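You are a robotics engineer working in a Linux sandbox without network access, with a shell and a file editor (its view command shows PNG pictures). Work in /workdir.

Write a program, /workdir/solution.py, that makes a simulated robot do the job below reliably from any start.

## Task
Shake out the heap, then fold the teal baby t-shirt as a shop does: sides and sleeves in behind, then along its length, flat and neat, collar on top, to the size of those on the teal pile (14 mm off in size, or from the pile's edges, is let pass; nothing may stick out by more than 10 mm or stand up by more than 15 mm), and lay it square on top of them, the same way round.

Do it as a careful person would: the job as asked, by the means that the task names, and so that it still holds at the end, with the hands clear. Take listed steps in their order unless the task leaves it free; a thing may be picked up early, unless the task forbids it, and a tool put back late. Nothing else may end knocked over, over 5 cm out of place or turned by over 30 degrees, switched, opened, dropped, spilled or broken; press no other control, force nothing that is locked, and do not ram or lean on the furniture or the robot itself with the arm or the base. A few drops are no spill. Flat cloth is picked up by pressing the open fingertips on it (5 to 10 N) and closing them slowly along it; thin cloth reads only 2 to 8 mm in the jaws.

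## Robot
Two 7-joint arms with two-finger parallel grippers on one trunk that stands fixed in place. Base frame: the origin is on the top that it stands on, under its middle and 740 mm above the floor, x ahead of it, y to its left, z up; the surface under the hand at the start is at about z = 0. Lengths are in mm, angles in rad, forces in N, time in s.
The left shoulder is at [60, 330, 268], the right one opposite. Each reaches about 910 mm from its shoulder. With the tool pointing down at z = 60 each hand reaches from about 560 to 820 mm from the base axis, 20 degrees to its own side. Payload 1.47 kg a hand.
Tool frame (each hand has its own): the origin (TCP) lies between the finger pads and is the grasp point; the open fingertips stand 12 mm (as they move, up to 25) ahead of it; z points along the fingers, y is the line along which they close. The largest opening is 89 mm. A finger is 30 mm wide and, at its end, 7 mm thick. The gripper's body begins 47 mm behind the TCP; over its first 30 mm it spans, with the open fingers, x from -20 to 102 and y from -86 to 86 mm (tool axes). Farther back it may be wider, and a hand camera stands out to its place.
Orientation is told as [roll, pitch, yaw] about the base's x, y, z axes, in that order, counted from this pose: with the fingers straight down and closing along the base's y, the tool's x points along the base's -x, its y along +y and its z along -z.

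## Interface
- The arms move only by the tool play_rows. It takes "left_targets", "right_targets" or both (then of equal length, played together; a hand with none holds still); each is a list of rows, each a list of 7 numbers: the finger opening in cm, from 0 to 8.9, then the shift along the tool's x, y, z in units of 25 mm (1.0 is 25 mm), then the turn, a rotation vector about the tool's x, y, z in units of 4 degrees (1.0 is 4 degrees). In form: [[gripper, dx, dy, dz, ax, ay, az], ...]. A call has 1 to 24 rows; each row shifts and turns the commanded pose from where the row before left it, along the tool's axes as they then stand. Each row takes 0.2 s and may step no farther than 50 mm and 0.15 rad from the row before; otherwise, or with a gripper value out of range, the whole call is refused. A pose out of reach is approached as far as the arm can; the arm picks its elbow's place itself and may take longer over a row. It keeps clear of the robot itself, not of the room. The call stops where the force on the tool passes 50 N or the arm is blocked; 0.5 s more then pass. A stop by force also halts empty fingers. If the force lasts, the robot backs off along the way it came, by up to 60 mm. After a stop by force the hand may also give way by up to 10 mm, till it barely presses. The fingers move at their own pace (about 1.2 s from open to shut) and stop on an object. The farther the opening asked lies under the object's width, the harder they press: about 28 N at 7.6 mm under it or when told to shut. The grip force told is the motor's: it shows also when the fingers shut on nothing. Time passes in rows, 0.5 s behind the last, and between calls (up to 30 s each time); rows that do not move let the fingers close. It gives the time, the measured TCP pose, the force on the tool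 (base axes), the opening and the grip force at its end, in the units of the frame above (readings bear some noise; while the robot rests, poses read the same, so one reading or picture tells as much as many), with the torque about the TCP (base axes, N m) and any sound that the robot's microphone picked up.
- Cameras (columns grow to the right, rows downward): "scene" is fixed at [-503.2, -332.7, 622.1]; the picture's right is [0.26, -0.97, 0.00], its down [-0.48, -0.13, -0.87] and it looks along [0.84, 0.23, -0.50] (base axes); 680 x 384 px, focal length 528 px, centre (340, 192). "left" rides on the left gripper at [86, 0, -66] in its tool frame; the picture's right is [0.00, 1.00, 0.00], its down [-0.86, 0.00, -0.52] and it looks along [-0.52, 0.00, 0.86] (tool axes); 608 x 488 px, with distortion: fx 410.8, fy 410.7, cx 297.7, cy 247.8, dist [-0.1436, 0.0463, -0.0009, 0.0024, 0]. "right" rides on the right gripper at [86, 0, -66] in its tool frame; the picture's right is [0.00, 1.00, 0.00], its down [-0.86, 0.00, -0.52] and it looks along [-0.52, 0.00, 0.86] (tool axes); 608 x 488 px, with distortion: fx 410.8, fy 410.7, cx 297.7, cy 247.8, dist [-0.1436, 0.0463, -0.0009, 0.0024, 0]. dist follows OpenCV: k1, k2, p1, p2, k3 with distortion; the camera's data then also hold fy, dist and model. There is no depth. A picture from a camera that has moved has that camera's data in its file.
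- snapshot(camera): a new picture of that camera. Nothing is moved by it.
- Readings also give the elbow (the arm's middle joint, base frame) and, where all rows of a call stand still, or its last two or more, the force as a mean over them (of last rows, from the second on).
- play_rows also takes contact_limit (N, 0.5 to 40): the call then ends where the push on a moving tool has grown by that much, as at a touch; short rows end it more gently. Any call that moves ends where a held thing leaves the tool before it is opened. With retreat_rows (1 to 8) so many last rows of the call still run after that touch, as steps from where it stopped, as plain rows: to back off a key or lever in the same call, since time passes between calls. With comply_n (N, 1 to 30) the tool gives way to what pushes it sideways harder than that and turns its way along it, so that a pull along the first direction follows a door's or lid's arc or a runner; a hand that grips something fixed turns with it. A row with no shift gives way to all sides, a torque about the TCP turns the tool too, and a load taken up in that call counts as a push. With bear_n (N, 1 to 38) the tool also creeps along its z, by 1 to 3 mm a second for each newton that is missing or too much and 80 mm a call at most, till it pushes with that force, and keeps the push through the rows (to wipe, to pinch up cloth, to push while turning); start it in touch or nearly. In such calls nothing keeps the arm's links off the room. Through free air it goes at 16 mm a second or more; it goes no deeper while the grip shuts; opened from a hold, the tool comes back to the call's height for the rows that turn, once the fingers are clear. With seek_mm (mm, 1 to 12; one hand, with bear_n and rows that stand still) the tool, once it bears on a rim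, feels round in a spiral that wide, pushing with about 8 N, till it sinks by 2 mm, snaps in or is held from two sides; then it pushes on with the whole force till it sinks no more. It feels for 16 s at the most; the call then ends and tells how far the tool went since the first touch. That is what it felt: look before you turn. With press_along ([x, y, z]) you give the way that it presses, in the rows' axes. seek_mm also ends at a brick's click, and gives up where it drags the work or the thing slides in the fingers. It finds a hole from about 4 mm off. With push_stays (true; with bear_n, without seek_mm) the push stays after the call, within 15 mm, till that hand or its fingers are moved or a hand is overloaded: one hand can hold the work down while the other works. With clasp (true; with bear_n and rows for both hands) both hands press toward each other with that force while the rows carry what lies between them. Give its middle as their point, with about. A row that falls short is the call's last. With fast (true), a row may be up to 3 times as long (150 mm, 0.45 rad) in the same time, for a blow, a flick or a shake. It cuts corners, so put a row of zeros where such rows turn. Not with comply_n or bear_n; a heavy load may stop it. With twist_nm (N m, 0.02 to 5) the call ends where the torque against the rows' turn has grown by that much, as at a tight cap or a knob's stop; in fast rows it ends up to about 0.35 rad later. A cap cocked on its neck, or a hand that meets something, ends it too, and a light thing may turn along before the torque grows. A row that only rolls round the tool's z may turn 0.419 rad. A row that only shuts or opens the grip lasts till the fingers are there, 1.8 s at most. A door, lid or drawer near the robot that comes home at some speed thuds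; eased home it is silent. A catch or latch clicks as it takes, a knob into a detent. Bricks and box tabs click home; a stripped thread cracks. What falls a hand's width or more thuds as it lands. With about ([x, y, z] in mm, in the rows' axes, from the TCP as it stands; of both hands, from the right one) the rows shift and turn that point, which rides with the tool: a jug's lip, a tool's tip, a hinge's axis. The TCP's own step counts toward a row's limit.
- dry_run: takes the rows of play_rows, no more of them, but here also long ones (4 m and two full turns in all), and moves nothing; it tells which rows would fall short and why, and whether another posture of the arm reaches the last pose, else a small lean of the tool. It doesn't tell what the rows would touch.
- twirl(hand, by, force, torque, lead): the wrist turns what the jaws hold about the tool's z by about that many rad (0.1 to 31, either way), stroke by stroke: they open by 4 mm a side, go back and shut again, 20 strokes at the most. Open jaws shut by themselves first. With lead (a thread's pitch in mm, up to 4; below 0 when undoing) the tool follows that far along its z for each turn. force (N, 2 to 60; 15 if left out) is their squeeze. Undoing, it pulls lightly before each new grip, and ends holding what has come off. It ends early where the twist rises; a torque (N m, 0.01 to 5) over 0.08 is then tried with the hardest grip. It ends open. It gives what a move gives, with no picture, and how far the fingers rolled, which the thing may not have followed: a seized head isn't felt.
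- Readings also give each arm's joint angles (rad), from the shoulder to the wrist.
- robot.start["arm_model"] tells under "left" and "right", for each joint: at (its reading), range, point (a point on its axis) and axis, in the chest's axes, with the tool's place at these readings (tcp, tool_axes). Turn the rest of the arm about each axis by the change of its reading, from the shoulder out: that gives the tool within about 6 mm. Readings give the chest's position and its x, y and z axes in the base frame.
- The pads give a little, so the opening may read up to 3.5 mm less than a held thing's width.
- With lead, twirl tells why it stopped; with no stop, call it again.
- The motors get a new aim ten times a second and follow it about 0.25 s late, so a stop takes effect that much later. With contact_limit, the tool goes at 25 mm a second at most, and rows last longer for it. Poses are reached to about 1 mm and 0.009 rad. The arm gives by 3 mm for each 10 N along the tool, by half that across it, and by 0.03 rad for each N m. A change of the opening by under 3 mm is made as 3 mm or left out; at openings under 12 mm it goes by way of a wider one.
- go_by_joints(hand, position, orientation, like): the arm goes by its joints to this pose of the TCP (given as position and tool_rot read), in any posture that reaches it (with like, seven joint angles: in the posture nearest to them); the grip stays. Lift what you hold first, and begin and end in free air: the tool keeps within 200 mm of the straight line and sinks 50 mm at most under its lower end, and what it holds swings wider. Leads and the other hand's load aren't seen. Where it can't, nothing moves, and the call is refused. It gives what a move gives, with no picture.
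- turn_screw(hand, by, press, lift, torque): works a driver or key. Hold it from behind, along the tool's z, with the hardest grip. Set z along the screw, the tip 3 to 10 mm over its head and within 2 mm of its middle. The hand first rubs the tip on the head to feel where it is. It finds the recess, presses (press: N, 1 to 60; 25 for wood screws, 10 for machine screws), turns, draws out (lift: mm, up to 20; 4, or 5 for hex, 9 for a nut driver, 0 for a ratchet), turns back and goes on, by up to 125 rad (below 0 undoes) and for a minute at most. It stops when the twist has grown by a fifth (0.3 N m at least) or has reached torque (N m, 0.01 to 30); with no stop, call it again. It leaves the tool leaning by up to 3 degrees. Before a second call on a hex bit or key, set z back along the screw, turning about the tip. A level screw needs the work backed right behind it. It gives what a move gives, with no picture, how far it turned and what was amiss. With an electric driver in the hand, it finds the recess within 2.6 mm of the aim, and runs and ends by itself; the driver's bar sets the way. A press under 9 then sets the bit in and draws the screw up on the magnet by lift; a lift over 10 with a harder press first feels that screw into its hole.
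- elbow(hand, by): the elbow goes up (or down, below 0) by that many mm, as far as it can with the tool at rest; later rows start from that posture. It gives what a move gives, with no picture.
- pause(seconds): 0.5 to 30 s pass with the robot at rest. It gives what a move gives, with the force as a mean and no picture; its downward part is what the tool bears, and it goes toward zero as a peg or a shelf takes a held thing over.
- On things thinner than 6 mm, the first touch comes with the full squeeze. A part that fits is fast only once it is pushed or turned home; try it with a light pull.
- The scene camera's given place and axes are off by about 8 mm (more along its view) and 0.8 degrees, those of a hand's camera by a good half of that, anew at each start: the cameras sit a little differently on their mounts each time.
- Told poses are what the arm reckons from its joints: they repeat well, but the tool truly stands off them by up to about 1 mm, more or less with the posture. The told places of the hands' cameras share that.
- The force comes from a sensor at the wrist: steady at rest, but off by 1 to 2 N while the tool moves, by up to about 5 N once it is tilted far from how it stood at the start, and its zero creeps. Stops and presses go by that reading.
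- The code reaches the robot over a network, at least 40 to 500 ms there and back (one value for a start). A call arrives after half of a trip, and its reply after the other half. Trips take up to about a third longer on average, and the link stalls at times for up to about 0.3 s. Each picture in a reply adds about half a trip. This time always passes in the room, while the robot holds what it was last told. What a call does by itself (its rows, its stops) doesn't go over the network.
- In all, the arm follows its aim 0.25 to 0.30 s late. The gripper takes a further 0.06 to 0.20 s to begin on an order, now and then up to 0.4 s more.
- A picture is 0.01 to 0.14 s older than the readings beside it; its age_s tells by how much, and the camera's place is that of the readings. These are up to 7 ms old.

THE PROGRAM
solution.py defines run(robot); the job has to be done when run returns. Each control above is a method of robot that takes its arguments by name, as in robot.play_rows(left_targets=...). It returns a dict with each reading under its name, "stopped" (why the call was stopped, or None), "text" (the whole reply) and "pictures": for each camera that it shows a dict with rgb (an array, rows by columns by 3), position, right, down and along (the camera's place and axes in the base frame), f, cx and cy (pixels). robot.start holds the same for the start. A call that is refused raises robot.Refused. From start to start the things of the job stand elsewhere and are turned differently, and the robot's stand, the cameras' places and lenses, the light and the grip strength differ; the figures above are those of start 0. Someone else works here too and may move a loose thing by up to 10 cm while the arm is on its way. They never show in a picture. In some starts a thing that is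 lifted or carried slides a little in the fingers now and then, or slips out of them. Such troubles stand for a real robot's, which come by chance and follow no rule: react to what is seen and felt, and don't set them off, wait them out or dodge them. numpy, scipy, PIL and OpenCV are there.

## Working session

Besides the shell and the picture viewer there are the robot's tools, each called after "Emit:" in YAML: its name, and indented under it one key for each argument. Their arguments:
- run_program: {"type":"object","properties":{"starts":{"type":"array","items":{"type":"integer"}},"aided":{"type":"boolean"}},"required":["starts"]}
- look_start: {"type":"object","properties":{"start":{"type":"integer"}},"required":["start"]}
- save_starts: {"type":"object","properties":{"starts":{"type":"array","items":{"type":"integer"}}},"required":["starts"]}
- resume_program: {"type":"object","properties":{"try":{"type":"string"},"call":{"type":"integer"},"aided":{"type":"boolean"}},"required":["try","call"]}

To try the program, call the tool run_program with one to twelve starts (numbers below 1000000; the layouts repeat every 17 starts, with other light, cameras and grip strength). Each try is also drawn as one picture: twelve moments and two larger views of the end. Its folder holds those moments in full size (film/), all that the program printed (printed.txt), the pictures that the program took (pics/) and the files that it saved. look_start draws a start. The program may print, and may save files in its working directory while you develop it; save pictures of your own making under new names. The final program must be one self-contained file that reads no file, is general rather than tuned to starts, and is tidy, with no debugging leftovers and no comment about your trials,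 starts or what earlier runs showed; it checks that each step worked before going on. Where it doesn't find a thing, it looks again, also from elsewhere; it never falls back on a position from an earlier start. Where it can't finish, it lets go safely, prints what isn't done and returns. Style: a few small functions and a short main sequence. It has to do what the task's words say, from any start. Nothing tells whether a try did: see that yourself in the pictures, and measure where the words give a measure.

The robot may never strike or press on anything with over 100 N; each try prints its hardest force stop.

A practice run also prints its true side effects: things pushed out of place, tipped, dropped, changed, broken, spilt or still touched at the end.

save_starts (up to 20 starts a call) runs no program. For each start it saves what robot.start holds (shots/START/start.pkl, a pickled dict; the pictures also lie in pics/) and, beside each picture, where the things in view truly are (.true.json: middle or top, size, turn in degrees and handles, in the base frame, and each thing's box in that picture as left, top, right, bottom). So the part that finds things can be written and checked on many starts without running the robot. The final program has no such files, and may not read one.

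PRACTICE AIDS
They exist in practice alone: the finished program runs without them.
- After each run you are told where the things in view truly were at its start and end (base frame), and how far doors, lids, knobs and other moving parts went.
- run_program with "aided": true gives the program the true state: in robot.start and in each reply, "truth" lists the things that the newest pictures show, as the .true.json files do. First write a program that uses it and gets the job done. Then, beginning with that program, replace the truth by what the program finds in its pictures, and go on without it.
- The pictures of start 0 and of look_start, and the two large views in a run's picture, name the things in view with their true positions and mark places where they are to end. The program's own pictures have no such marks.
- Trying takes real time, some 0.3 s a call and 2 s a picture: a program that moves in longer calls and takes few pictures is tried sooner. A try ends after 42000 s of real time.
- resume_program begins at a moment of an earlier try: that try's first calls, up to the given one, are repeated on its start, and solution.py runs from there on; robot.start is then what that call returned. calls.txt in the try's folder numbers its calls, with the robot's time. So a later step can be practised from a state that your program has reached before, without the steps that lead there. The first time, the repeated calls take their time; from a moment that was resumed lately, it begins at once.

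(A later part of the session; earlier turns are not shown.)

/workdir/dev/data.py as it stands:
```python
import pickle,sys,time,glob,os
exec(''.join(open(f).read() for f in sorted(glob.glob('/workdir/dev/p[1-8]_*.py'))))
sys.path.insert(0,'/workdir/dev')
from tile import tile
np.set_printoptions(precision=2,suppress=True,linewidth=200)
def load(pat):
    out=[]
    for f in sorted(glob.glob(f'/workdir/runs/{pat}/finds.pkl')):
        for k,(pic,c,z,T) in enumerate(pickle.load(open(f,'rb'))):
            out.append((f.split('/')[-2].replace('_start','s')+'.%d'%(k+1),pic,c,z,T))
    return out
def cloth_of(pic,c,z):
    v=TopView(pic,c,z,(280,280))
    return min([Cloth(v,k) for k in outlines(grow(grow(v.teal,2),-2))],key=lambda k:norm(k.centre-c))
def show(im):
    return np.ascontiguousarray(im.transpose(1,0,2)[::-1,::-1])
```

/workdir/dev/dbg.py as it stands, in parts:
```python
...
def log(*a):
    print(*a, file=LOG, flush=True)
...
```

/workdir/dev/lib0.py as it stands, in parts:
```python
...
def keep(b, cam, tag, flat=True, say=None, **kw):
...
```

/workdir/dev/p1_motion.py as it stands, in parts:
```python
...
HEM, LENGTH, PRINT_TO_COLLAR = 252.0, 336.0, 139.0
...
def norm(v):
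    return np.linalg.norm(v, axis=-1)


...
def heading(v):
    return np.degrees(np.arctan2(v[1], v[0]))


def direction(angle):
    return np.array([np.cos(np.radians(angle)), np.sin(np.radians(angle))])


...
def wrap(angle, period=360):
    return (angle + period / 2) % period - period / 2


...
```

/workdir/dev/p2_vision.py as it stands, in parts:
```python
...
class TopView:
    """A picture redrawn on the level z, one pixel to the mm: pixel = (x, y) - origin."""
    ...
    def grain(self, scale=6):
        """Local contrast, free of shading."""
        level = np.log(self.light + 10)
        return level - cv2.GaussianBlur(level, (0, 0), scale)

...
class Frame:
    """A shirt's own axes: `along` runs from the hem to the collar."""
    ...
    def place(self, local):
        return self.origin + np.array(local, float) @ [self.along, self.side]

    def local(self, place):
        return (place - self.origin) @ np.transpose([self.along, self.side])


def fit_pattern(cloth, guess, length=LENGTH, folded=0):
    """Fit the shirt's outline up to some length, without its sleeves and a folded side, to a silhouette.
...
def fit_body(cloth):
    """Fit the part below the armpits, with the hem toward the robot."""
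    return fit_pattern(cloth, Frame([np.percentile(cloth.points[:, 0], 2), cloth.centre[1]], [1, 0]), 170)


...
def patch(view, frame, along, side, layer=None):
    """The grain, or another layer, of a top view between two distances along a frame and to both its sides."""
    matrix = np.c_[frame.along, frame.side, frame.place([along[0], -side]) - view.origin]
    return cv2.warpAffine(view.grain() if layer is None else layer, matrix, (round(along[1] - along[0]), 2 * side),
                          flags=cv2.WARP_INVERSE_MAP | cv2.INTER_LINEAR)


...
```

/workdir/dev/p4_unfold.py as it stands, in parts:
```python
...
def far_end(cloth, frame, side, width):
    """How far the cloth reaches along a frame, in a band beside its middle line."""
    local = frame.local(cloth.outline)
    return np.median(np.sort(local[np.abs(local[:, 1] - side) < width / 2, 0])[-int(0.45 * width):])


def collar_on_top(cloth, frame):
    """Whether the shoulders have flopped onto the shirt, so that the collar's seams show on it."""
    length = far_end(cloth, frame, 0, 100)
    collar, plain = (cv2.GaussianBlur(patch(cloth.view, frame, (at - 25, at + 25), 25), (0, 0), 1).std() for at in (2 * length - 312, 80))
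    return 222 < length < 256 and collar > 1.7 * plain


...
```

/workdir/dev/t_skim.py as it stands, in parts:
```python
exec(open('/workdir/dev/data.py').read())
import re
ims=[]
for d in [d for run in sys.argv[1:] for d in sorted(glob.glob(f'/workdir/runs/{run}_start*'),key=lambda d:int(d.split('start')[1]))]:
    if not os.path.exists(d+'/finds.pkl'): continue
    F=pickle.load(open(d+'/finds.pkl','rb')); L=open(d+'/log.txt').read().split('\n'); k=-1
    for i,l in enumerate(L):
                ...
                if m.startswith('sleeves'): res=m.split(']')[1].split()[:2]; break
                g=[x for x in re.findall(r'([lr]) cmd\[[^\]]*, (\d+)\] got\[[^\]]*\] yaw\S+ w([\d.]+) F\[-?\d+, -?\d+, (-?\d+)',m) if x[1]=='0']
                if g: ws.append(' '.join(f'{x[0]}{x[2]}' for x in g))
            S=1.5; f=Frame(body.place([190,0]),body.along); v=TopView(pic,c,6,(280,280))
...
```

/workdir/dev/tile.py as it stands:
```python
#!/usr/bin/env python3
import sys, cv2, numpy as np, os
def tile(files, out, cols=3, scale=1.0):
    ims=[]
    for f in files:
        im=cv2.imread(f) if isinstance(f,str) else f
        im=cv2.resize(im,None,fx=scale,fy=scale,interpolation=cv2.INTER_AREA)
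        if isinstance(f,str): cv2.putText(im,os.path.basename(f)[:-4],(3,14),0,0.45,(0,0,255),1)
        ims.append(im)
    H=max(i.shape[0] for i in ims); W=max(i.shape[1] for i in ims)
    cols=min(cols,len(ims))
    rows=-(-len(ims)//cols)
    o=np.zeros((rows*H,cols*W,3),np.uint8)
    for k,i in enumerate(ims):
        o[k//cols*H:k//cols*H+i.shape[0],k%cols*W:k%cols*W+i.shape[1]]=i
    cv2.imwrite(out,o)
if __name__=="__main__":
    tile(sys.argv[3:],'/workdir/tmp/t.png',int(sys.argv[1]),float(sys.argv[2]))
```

View /workdir/tmp/t.png

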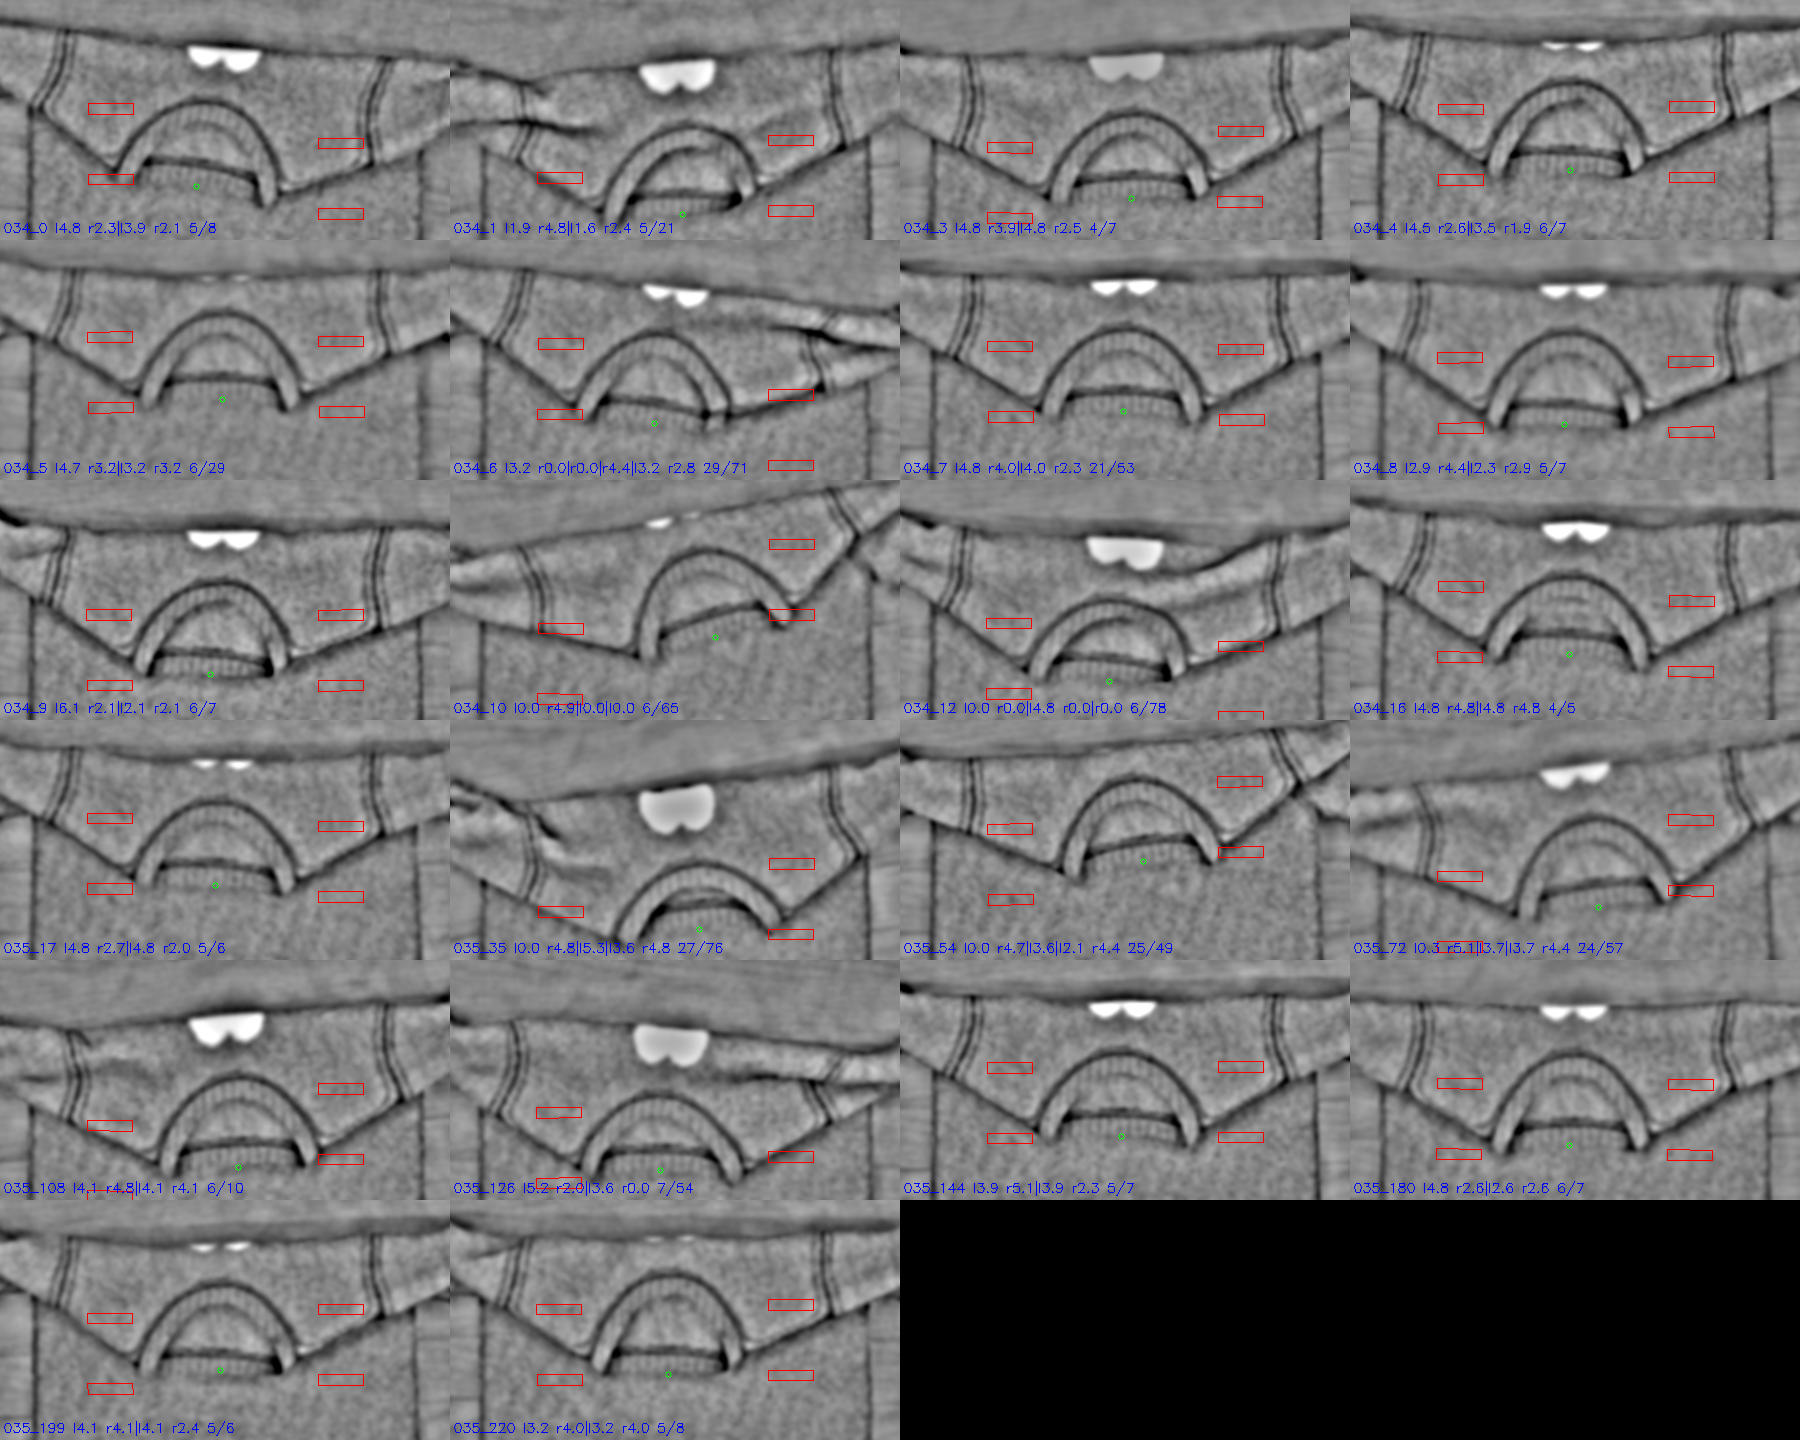

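```bash
cd /workdir; cat > dev/t_half.py <<'E'
exec(open('/workdir/dev/data.py').read())
import re
ims=[]
for d in [d for run in sys.argv[1:] for d in sorted(glob.glob(f'/workdir/runs/{run}_start*'),key=lambda d:int(d.split('start')[1]))]:
    if not os.path.exists(d+'/finds.pkl'): continue
    F=pickle.load(open(d+'/finds.pkl','rb')); L=open(d+'/log.txt').read().split('\n'); k=-1; want=False
    for i,l in enumerate(L):
        if l.startswith('find'):
            c=np.array(l.split('[')[1].split(']')[0].split(),float)
            k=next(j for j in range(k+1,len(F)) if norm(F[j][1]-c)<1)
            if want and c[1]>-250:
                want=False; S=1.3
                f=Frame(c-[35,0],[-1,0]); v=TopView(F[k][0],c,15,(280,280))
                m=np.c_[-f.side/S,-f.along/S,f.place([70,100])-v.origin]
                im2=cv2.warpAffine(v.rgb[...,::-1].copy(),m,(260,190),flags=cv2.WARP_INVERSE_MAP|cv2.INTER_LINEAR)
                ims.append(np.vstack([im,im2]))
        if l.startswith('  assign') and '{' in l: plan=eval(l.split(' ',5)[5]); i0=i
        if l.startswith('hem at'):
            pic,c,z,T=F[k]; ws=[]; want=True
            for m in L[i0:i]:
                g=[x for x in re.findall(r'([lr]) cmd\[[^\]]*, (\d+)\] got\[[^\]]*\] yaw\S+ w([\d.]+) F\[-?\d+, -?\d+, (-?\d+)',m) if x[1]=='0']
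                if g: ws.append(' '.join(f'{x[0]}{x[2]}' for x in g))
            S=1.3; f=Frame(np.array(T['neck'][:2])-[40,0],[1,0]); v=TopView(pic,c,8,(280,280))
            m=np.c_[-f.side/S,-f.along/S,f.place([65,100])-v.origin]
            g=np.clip(128+v.grain(10)*500,0,255).astype(np.uint8)
            im=cv2.cvtColor(cv2.warpAffine(g,m,(260,150),flags=cv2.WARP_INVERSE_MAP|cv2.INTER_LINEAR),cv2.COLOR_GRAY2BGR)
            px=lambda p: np.round(([65,100]-f.local(np.array(p)))[...,::-1]*S).astype(np.int32)
            for h,(x,y,zz,yaw) in plan.items():
                for a,b in ((17,24),(-17,-24)):
                    cv2.polylines(im,[px(Frame([x,y],direction(yaw)).place([[-15,a],[15,a],[15,b],[-15,b]]))],True,(0,0,255),1)
            cv2.putText(im,d.split('/')[-1].replace('start',''),(3,12),0,0.45,(255,0,0),1)
            cv2.putText(im,'|'.join(ws),(3,145),0,0.42,(255,0,0),1)
tile(ims,'/workdir/tmp/t.png',7,1)
E
python3 dev/t_half.py 033 034 035
```

```text
(no output)
```

View /workdir/tmp/t.png

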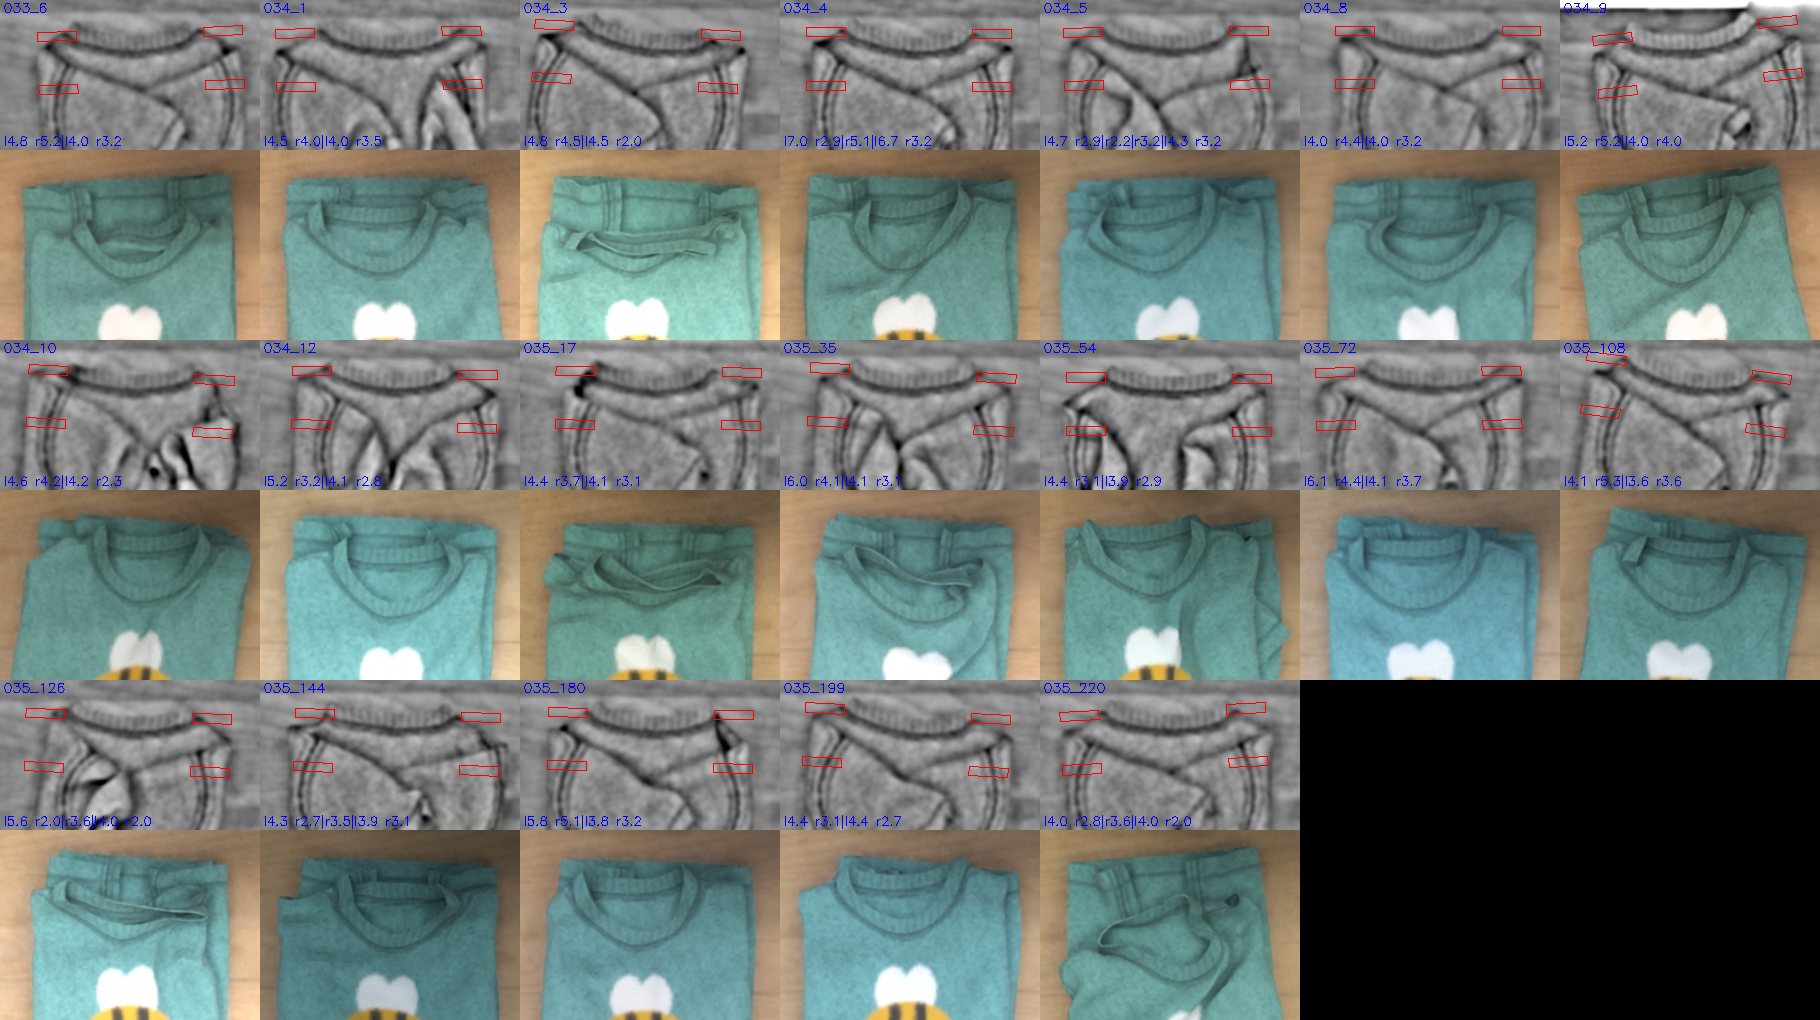

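```bash
cd /workdir
ls shots/2/pics; python3 dev/tile.py 2 1.3 shots/2/pics/*.png; python3 - <<'E'
import json,glob
seen={}
for f in glob.glob('/workdir/shots/2/pics/*.true.json'):
    for x in json.load(open(f))['things']:
        seen[(x['name'],tuple(x['centre']))]={k:v for k,v in x.items() if k not in('box',)}
for v in seen.values(): print(v)
E
ls -d runs/*_start2
```

```text
000_left.json
000_left.png
000_left.true.json
000_right.json
000_right.png
000_right.true.json
000_scene.json
000_scene.png
000_scene.true.json
{'name': 'teal baby t-shirt', 'centre': [83.0, 144.0, 32.0], 'corners': [[3.0, 215.0, 13.0], [1.0, 83.0, 14.0], [159.0, 84.0, 6.0], [167.0, 189.0, 8.0]], 'top_z': 108.0, 'own_corners': [[36.0, 108.0, 2.0], [69.0, 121.0, 2.0], [166.0, 93.0, 5.0], [48.0, 217.0, 6.0]], 'lies_open': 0.23, 'neck': [167.0, 189.0, 8.0]}
{'name': 'box leaflet', 'centre': [487.0, 430.0, 133.0], 'size': [420.0, 193.0, 265.0], 'yaw': -90.0, 'tilt': 0, 'foot_top_z': [0.0, 265.0]}
{'name': 'small wicker basket', 'centre': [413.0, -100.0, 35.0], 'size': [190.0, 250.0, 70.0], 'yaw': -90.0, 'tilt': 0, 'foot_top_z': [0.0, 70.0]}
{'name': 'purple washcloth', 'centre': [419.0, -109.0, 28.0], 'corners': [[320.0, -126.0, 27.0], [484.0, -169.0, 27.0], [518.0, -52.0, 27.0], [309.0, -48.0, 27.0]], 'top_z': 60.0, 'own_corners': [[429.0, -101.0, 11.0], [513.0, -73.0, 19.0], [518.0, -52.0, 27.0], [309.0, -48.0, 27.0]], 'lies_open': 0.25}
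runs/017_start2
```

View /workdir/tmp/t.png

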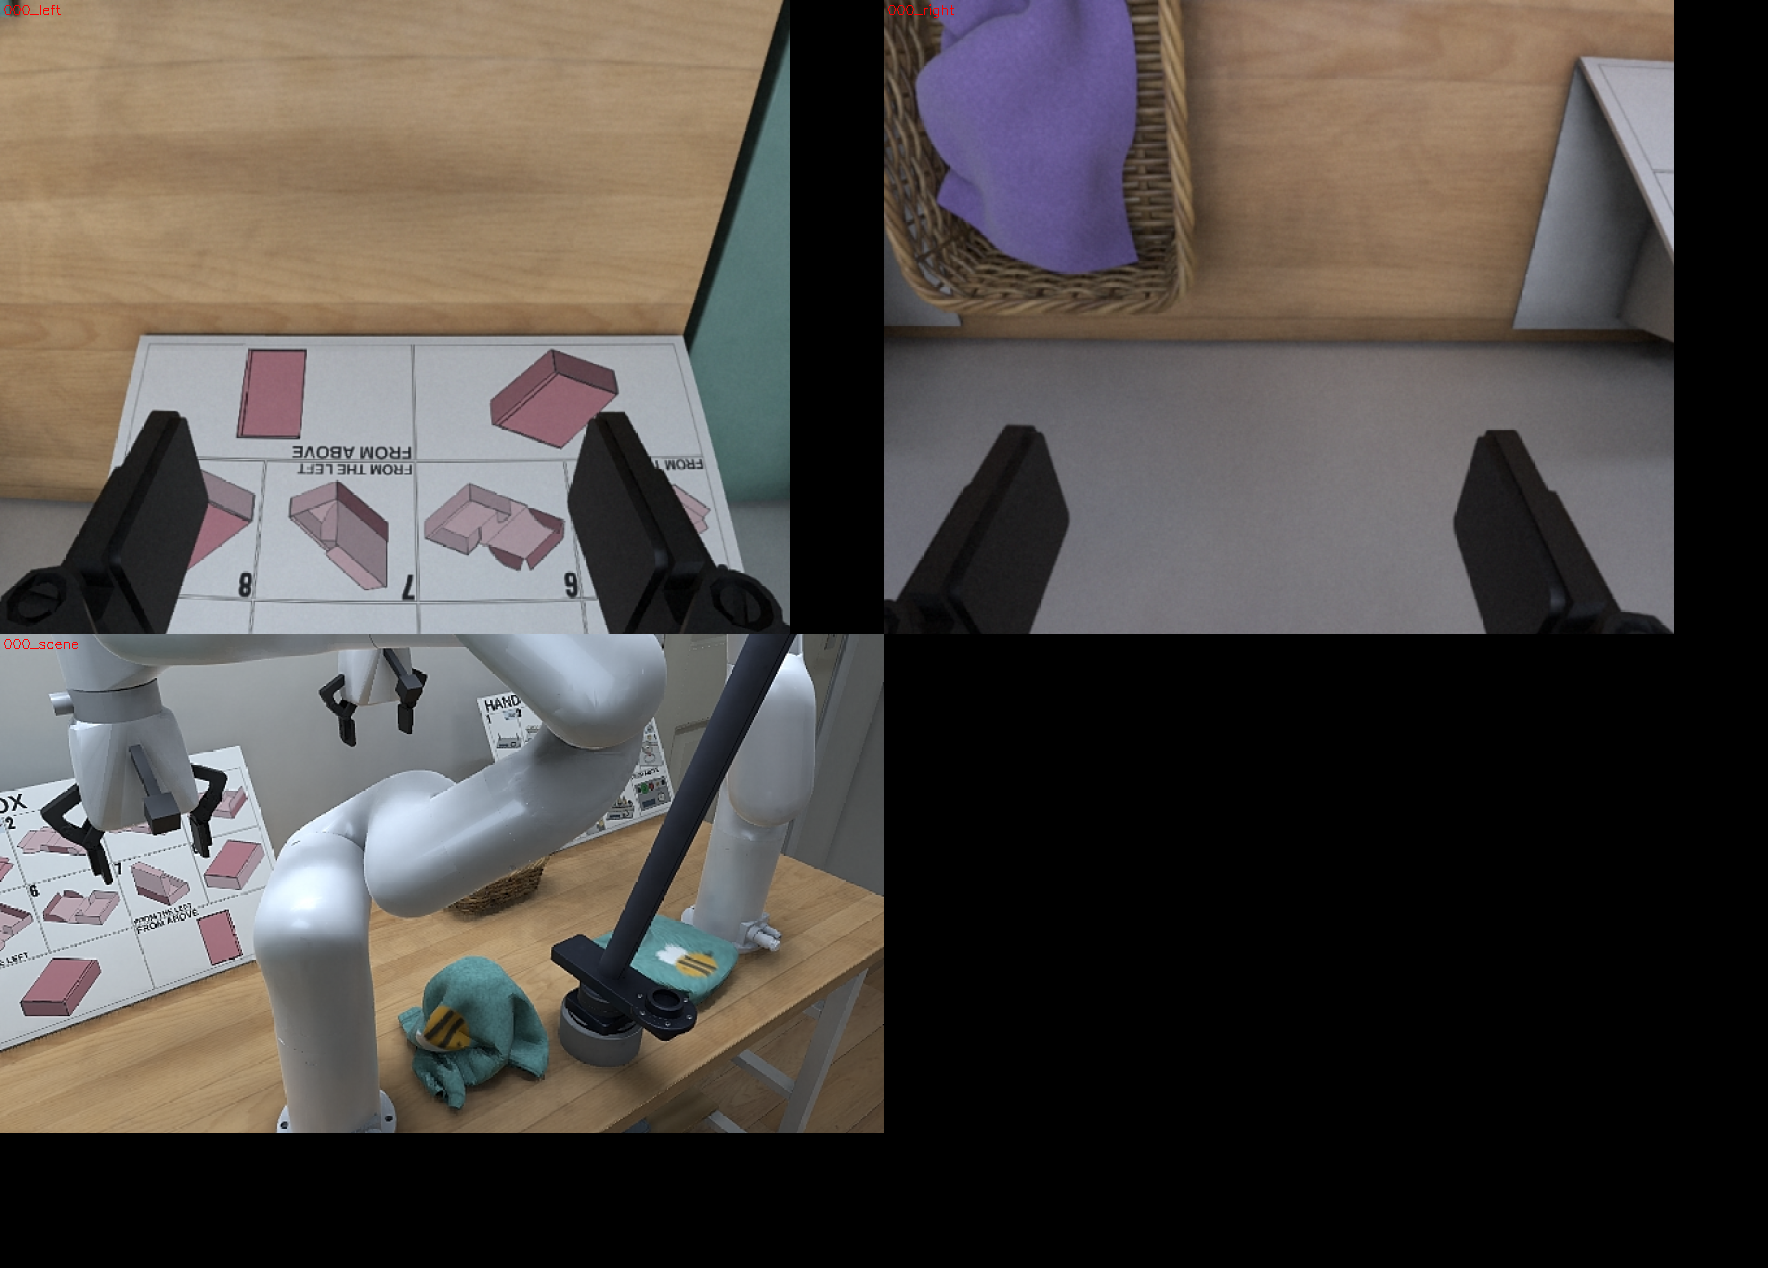

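```bash
cd /workdir && mkdir -p dev/old/v12 && cp dev/p*.py dev/m12.py dev/dbg.py dev/old/v12/ && cat > dev/t_tpl.py <<'E'
exec(open('/workdir/dev/data.py').read())
SEAMS=[[[60,0],[55,20],[41,35],[22,44],[3,50],[37,108]],[[38,104],[58,98]],[[14,0],[12,28]]]
def template():
    t=np.zeros((140,80),np.float32); t=np.zeros((200,200),np.float32)
    lines=[np.array(l)*[-1,s]+100 for l in SEAMS for s in (1,-1)]
    return -cv2.GaussianBlur(cv2.polylines(t,lines,False,1.0,2),(0,0),2)
def find_collar(cloth,body,SE=[[60,0],[55,20],[41,35],[22,44],[3,50],[24,85]]):
    half=np.array(SE)*[-1,1]+[70,90]
    face=-cv2.GaussianBlur(cv2.polylines(np.zeros((180,80),np.float32),[half,half*[1,-1]+[0,180]],False,1.0,2),(0,0),2)
    layer=cv2.GaussianBlur(np.minimum(cloth.view.grain(),0.04),(0,0),1.5)
    best=0,None
    for turn in range(-24,25,3):
        f=Frame(body.place([170,0]),direction(heading(body.along)+180+turn))
        _,score,_,at=cv2.minMaxLoc(cv2.matchTemplate(patch(cloth.view,f,(-120,80),130,layer),face,cv2.TM_CCOEFF_NORMED))
        if score>best[0]: best=score,Frame(f.place(np.subtract(at,[50,40])),f.along)
    return best
def rough(cloth,body):
    g=cv2.GaussianBlur(patch(cloth.view,body,(30,250),90,cloth.view.grain(10)),(0,0),2)
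    return np.percentile(np.abs(g),99)
out=[]
for run in ('031','032','033','034','035'):
    for name,pic,c,z,T in load(run+'_start*'):
        if z!=2.0: continue
        try: cl=cloth_of(pic,c,z)
        except Exception: continue
        body,m=fit_body(cl)
        if m>=12 or cl.face_up: continue
        fr,mis=fit_pattern(cl,body)
        if max(m,mis)<12 and far_end(cl,body,0,100)>LENGTH-6:
            out.append(('flat',name,round(rough(cl,body),3),round(m,1),round(mis,1))); continue
        s,f=find_collar(cl,body)
        out.append(('flap',name,round(s,2),collar_on_top(cl,body),f.local(np.array(T['neck'][:2])).round().tolist(),round(wrap(heading(f.along)-heading(body.along)-180))))
print(' '.join(f'{o[1]}:{o[2]:.3f}/{o[3]}/{o[4]}' for o in sorted((o for o in out if o[0]=='flat'),key=lambda o:o[2])))
print(' '.join(f'{o[1]}:{o[2]:.2f}/{int(o[3])}/{o[4]}/{o[5]}' for o in sorted((o for o in out if o[0]=='flap'),key=lambda o:o[2])))
E
time python3 dev/t_tpl.py
```

```text
034s5.7:0.029/5.4/9.6 035s72.7:0.029/5.3/7.4 032s1.6:0.030/5.7/6.9 032s5.7:0.030/6.0/11.0 033s5.6:0.030/5.4/8.3 033s7.6:0.030/4.6/6.6 034s8.6:0.030/5.5/7.1 035s35.8:0.030/4.7/9.4 032s3.7:0.031/6.0/6.3 032s6.7:0.031/4.7/9.0 032s8.6:0.031/4.3/6.4 033s12.6:0.031/5.9/7.9 033s3.6:0.031/5.4/7.7 033s6.6:0.031/6.3/7.2 033s8.7:0.031/3.2/7.4 031s12.7:0.032/5.8/8.4 031s4.6:0.032/4.7/6.5 033s10.7:0.032/5.7/8.5 034s1.7:0.032/4.4/7.7 034s10.7:0.032/4.0/10.0 035s126.7:0.032/4.4/7.8 035s220.21:0.032/4.6/8.6 031s1.7:0.033/3.2/8.6 032s11.7:0.033/6.0/8.8 032s9.7:0.033/5.4/10.9 033s0.7:0.033/3.8/7.4 033s4.6:0.033/5.2/6.7 034s12.7:0.033/6.5/7.8 034s16.6:0.033/4.1/5.5 034s3.6:0.033/4.2/6.9 034s4.6:0.033/5.7/6.5 035s17.6:0.033/4.9/6.2 035s199.6:0.033/5.1/5.7 031s9.7:0.034/6.5/8.0 032s0.8:0.034/5.9/7.3 035s144.6:0.034/5.0/6.6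 034s9.6:0.035/6.1/7.5 035s220.6:0.035/5.0/7.3 033s9.6:0.037/5.9/7.5 034s0.6:0.038/4.9/7.7 032s10.7:0.039/3.0/6.8 035s108.6:0.039/6.4/10.0 032s4.6:0.040/5.2/9.2 035s180.6:0.040/5.6/7.7 031s5.7:0.051/2.5/7.5 032s12.6:0.070/5.9/7.1 035s54.7:0.123/7.4/9.4
031s6.6:0.16/0/[-89.0, -85.0]/-15 031s3.6:0.17/0/[-96.0, -52.0]/-24 031s5.6:0.17/0/[-89.0, -27.0]/-18 031s0.6:0.18/0/[-143.0, 30.0]/18 031s11.6:0.19/0/[-93.0, 73.0]/24 032s10.6:0.19/0/[-120.0, -6.0]/3 032s3.6:0.19/0/[-145.0, 11.0]/21 032s6.6:0.19/0/[-114.0, -69.0]/-6 033s10.6:0.21/0/[-77.0, 13.0]/-24 035s126.6:0.21/0/[-19.0, -98.0]/-12 031s10.6:0.22/0/[-90.0, 36.0]/18 032s5.6:0.22/0/[-95.0, 4.0]/-6 032s9.6:0.22/0/[-96.0, 51.0]/12 033s16.8:0.22/0/[-23.0, 16.0]/12 033s8.6:0.22/0/[-155.0, -32.0]/-15 032s0.7:0.23/0/[-82.0, -98.0]/-18 031s9.6:0.24/0/[-118.0, -1.0]/18 032s7.8:0.24/0/[-71.0, -20.0]/-9 034s1.6:0.25/0/[-107.0, 34.0]/-3 035s108.25:0.27/1/[-10.0, 9.0]/-3 035s35.7:0.27/0/[-30.0, 51.0]/18 032s11.6:0.28/0/[-91.0, 68.0]/21 034s5.6:0.33/0/[-40.0, -8.0]/-18 033s4.5:0.34/1/[-2.0, -8.0]/6 031s12.6:0.35/1/[-2.0, -7.0]/3 033s3.5:0.35/1/[11.0, 1.0]/-6 035s35.5:0.35/1/[-34.0, -9.0]/-15 031s3.5:0.36/1/[9.0, 1.0]/-6 032s11.5:0.36/1/[-6.0, -11.0]/3 032s12.5:0.36/1/[-29.0, -4.0]/-18 033s12.5:0.36/1/[1.0, -11.0]/3 034s1.5:0.36/1/[-1.0, -10.0]/9 034s12.5:0.36/1/[-4.0, -10.0]/3 031s1.6:0.37/1/[-6.0, 7.0]/0 034s9.5:0.37/1/[-3.0, 8.0]/-6 035s180.5:0.37/1/[-7.0, 8.0]/-3 031s6.5:0.38/1/[-6.0, -11.0]/0 031s9.5:0.39/1/[-2.0, 5.0]/-3 032s8.5:0.39/1/[-9.0, -10.0]/-3 033s0.5:0.39/1/[-5.0, -9.0]/-6 033s7.5:0.39/1/[-5.0, -10.0]/6 034s10.5:0.39/1/[-5.0, -7.0]/18 033s16.5:0.40/1/[-3.0, -3.0]/6 035s108.5:0.40/1/[-2.0, -8.0]/6 035s220.5:0.40/1/[8.0, 0.0]/-3 031s10.5:0.41/1/[-5.0, 6.0]/0 031s12.5:0.41/1/[-2.0, -10.0]/3 032s1.5:0.41/1/[-6.0, 7.0]/-6 033s5.5:0.41/1/[12.0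, -1.0]/-12 034s4.5:0.41/1/[-4.0, 10.0]/-3 034s5.5:0.41/1/[-7.0, -9.0]/3 034s8.5:0.41/1/[-4.0, -10.0]/3 035s199.5:0.41/1/[-2.0, -4.0]/3 031s11.5:0.42/1/[-3.0, 7.0]/-3 032s4.5:0.42/1/[-8.0, -7.0]/0 035s220.20:0.42/0/[-8.0, -9.0]/18 035s72.5:0.42/1/[-4.0, -8.0]/12 031s0.5:0.43/1/[-7.0, -10.0]/9 031s1.5:0.43/1/[-7.0, -6.0]/3 031s4.5:0.43/1/[-7.0, -7.0]/3 031s5.5:0.43/1/[-7.0, -7.0]/0 032s10.5:0.43/1/[-7.0, -10.0]/3 032s3.5:0.43/1/[-2.0, -6.0]/3 032s6.5:0.43/1/[-5.0, -10.0]/0 032s9.5:0.43/1/[-3.0, -8.0]/6 033s1.5:0.43/1/[-8.0, -8.0]/0 033s8.5:0.43/1/[-9.0, -6.0]/0 034s0.5:0.43/1/[-8.0, 7.0]/-12 034s10.6:0.43/1/[-4.0, 0.0]/21 034s12.6:0.43/1/[-4.0, -7.0]/-3 034s3.5:0.43/1/[-4.0, -7.0]/6 034s7.5:0.43/1/[-8.0, -8.0]/3 035s126.5:0.43/1/[-9.0, 6.0]/-6 035s54.5:0.43/1/[-7.0, -7.0]/12 033s10.5:0.44/1/[-4.0, -9.0]/0 033s6.5:0.44/1/[-6.0, 7.0]/-6 032s0.6:0.46/1/[-9.0, -9.0]/3 032s5.5:0.46/1/[-6.0, -6.0]/0 033s9.5:0.46/1/[-8.0, -8.0]/3 034s6.5:0.46/1/[1.0, 2.0]/-6 035s144.5:0.46/1/[-5.0, -7.0]/3 035s17.5:0.46/1/[-4.0, -6.0]/0 031s7.5:0.47/1/[-7.0, -7.0]/0 032s7.5:0.48/1/[-8.0, -7.0]/3 034s16.5:0.48/1/[-8.0, -7.0]/0 033s0.6:0.50/1/[-3.0, -5.0]/-15
real	0m38.318s
user	0m35.954s
sys	0m2.506s
```

```bash
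cd /workdir && cat > dev/t_tpl2.py <<'E'
exec(open('/workdir/dev/data.py').read())
acc=[];keep=[]
for run in ('031','032','033','034','035'):
    for name,pic,c,z,T in load(run+'_start*'):
        if z!=2.0: continue
        try: cl=cloth_of(pic,c,z)
        except Exception: continue
        body,m=fit_body(cl)
        if m>=12 or cl.face_up: continue
        keep.append((name,pic,c,z,T))
        if not collar_on_top(cl,body): continue
        n=np.array(T['neck'][:2])
        if abs(body.local(n)[1])>6: continue
        acc.append(patch(cl.view,Frame(n,-body.along),(-90,30),120,np.minimum(cl.view.grain(),0.04)))
pickle.dump(keep,open('/workdir/tmp/bodies.pkl','wb'))
print(len(acc)); a=np.mean(acc,0); a=(a+np.roll(a[::-1],1,0))/2
im=cv2.cvtColor(cv2.resize(np.clip(128+a*1200,0,255).astype(np.uint8).T,None,fx=6,fy=6,interpolation=cv2.INTER_CUBIC),cv2.COLOR_GRAY2BGR)
for s in range(0,120,10):
    for l in range(-90,30,10): cv2.circle(im,((s+120)*6+3,(l+90)*6+3),3 if s%50 or l%50 else 5,(0,0,255),-1)
cv2.imwrite('/workdir/tmp/t.png',im)
E
python3 dev/t_tpl2.py
```

```text
31
```

View /workdir/tmp/t.png

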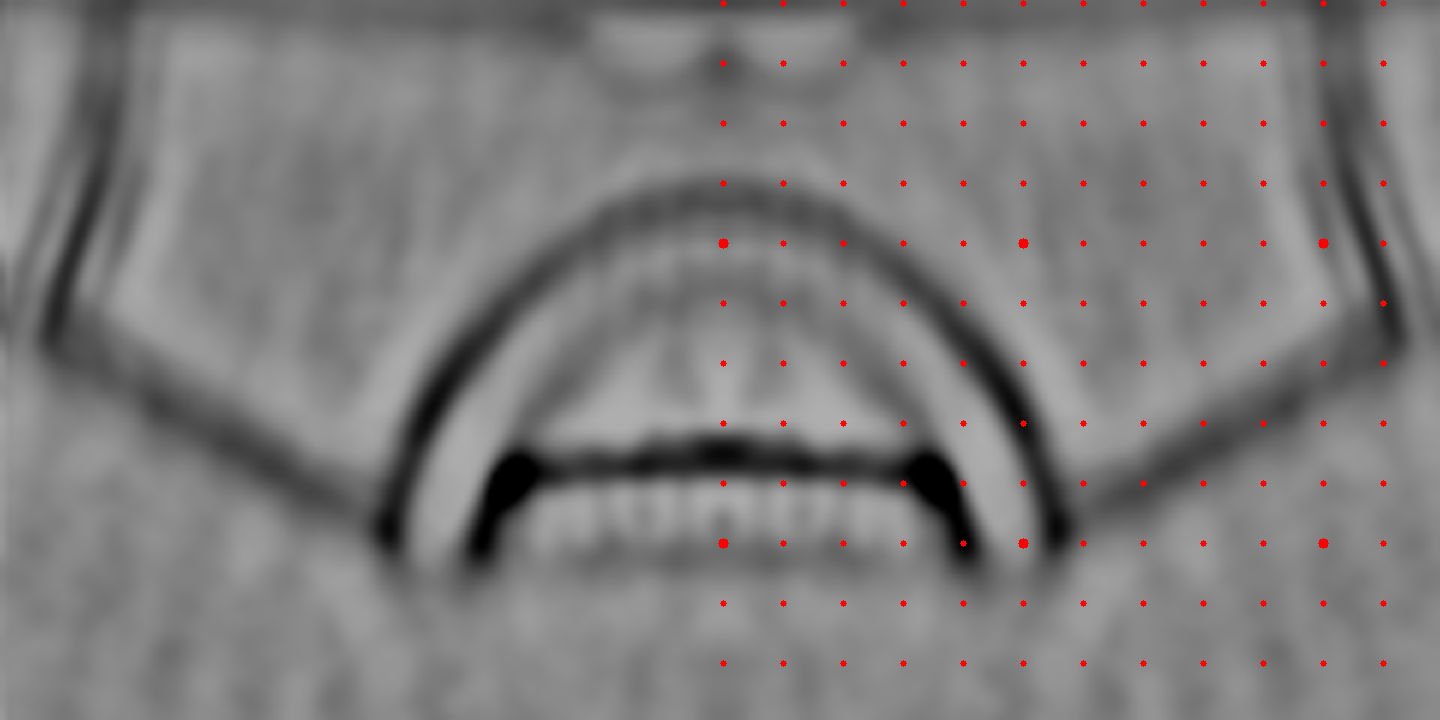

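```bash
cd /workdir && cat > dev/t_tpl.py <<'E'
exec(open('/workdir/dev/data.py').read())
COLLAR=np.array([[15,0],[11,36],[-1,40],[2,56],[22,50],[39,37],[54,19],[57,0]])
def recognise(face, view, guess):
    best, found, (side, along) = 0, guess, np.array(face.shape) // 2 + 110
    for turn in np.arange(-30, 31):
        frame = Frame(guess.origin, direction(heading(guess.along) + turn))
        _, score, _, at = cv2.minMaxLoc(cv2.matchTemplate(patch(view, frame, (-along, along), side), face, cv2.TM_CCOEFF_NORMED))
        if score > best:
            best, found = score, Frame(frame.place(np.subtract(at, 110)), frame.along)
    return found, best
def find_collar(cloth,body,SEAMS):
    lines=[np.array(l)*[1,s]+[10,100] for l in SEAMS for s in (1,-1)]
    face=-cv2.GaussianBlur(cv2.polylines(np.zeros((200,78),np.float32),lines,False,1.0,2),(0,0),1.5)
    return recognise(face,cloth.view,Frame(body.place([190,0]),body.along))
S=[[[57,0],[54,19],[39,37],[22,50],[2,56],[34,112]],[[15,0],[11,36],[-1,40]]]
out=[]
for name,pic,c,z,T in pickle.load(open('/workdir/tmp/bodies.pkl','rb')):
    cl=cloth_of(pic,c,z); body,m=fit_body(cl)
    f,s=find_collar(cl,body,S)
    out.append((name,round(s,2),collar_on_top(cl,body),f.local(np.array(T['neck'][:2])).round().astype(int).tolist(),round(wrap(heading(f.along)-heading(body.along)))))
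print(' '.join(f'{o[0]}:{o[1]:.2f}/{int(o[2])}/{o[3]}/{o[4]}'.replace(', ',',') for o in sorted(out,key=lambda o:o[1])[55:]))
E
time python3 dev/t_tpl.py
```

```text
033s8.6:0.26/0/[79,34]/10 033s8.7:0.26/0/[112,76]/1 031s11.6:0.27/0/[46,-33]/-4 032s11.6:0.27/0/[59,-68]/22 032s3.6:0.27/0/[25,64]/0 032s9.6:0.27/0/[32,-48]/3 035s54.7:0.27/0/[234,-97]/12 034s1.6:0.28/0/[112,-72]/3 035s108.25:0.28/1/[-102,-7]/-4 035s126.6:0.28/0/[44,115]/-4 032s6.6:0.29/0/[34,-102]/14 032s7.8:0.29/0/[30,-79]/-15 033s5.6:0.29/0/[75,108]/-14 035s108.6:0.31/0/[13,-146]/28 035s35.7:0.31/0/[-8,-48]/-13 035s35.5:0.32/1/[-114,4]/5 031s3.5:0.33/1/[-36,1]/1 033s5.5:0.34/1/[-40,6]/0 032s8.5:0.35/1/[-37,3]/1 033s3.5:0.35/1/[-38,2]/1 034s10.6:0.38/1/[-25,0]/18 032s12.5:0.39/1/[-30,0]/-1 034s1.5:0.40/1/[-30,3]/3 035s220.5:0.41/1/[-36,1]/0 032s11.5:0.42/1/[-29,2]/-3 031s9.5:0.43/1/[-32,4]/0 033s12.5:0.46/1/[-34,1]/-1 033s4.5:0.47/1/[-31,0]/2 034s12.5:0.47/1/[-31,1]/-3 035s126.5:0.49/1/[-26,0]/-2 033s8.5:0.50/1/[-27,-1]/-3 033s0.6:0.51/1/[-27,5]/-13 034s9.5:0.51/1/[-32,1]/-3 034s6.5:0.53/1/[-31,-1]/-6 031s12.5:0.55/1/[-32,1]/-2 034s8.5:0.57/1/[-31,1]/-2 035s199.5:0.57/1/[-29,-1]/0 031s12.6:0.58/1/[-32,0]/-2 032s6.5:0.58/1/[-29,2]/-3 032s0.6:0.60/1/[-26,1]/-1 032s3.5:0.60/1/[-30,0]/-1 034s4.5:0.60/1/[-30,-1]/0 031s11.5:0.61/1/[-31,1]/-1 032s9.5:0.62/1/[-30,1]/3 033s7.5:0.62/1/[-30,0]/1 031s0.5:0.63/1/[-29,1]/5 034s12.6:0.63/1/[-30,1]/-5 035s180.5:0.63/1/[-30,2]/1 031s1.6:0.64/1/[-29,0]/3 033s9.5:0.64/1/[-27,1]/0 031s7.5:0.66/1/[-27,0]/-3 034s16.5:0.67/1/[-26,-1]/-3 031s4.5:0.68/1/[-27,-1]/-2 032s5.5:0.68/1/[-28,-1]/-3 034s0.5:0.68/1/[-28,1]/-9 034s3.5:0.68/1/[-29,1]/3 031s5.5:0.69/1/[-29,-2]/-4 032s7.5:0.69/1/[-26,0]/0 033s0.5:0.69/1/[-30,1]/-9 031s10.5:0.70/1/[-30,2]/3 031s6.5:0.70/1/[-29,2]/-4 032s4.5:0.70/1/[-27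,-2]/-5 035s220.20:0.70/0/[-29,-1]/13 032s10.5:0.71/1/[-29,1]/0 033s16.5:0.71/1/[-29,0]/5 034s5.5:0.71/1/[-29,-1]/-2 035s108.5:0.71/1/[-32,1]/4 032s1.5:0.72/1/[-29,1]/-1 033s1.5:0.72/1/[-27,1]/-3 034s10.5:0.72/1/[-30,0]/16 035s144.5:0.72/1/[-29,-1]/-1 035s17.5:0.72/1/[-29,0]/-2 033s6.5:0.73/1/[-28,2]/-2 035s72.5:0.73/1/[-30,0]/8 031s1.5:0.74/1/[-28,0]/1 033s10.5:0.74/1/[-30,2]/-2 035s54.5:0.74/1/[-27,-1]/8 034s7.5:0.75/1/[-27,0]/-1
real	1m0.090s
user	1m0.292s
sys	0m3.784s
```

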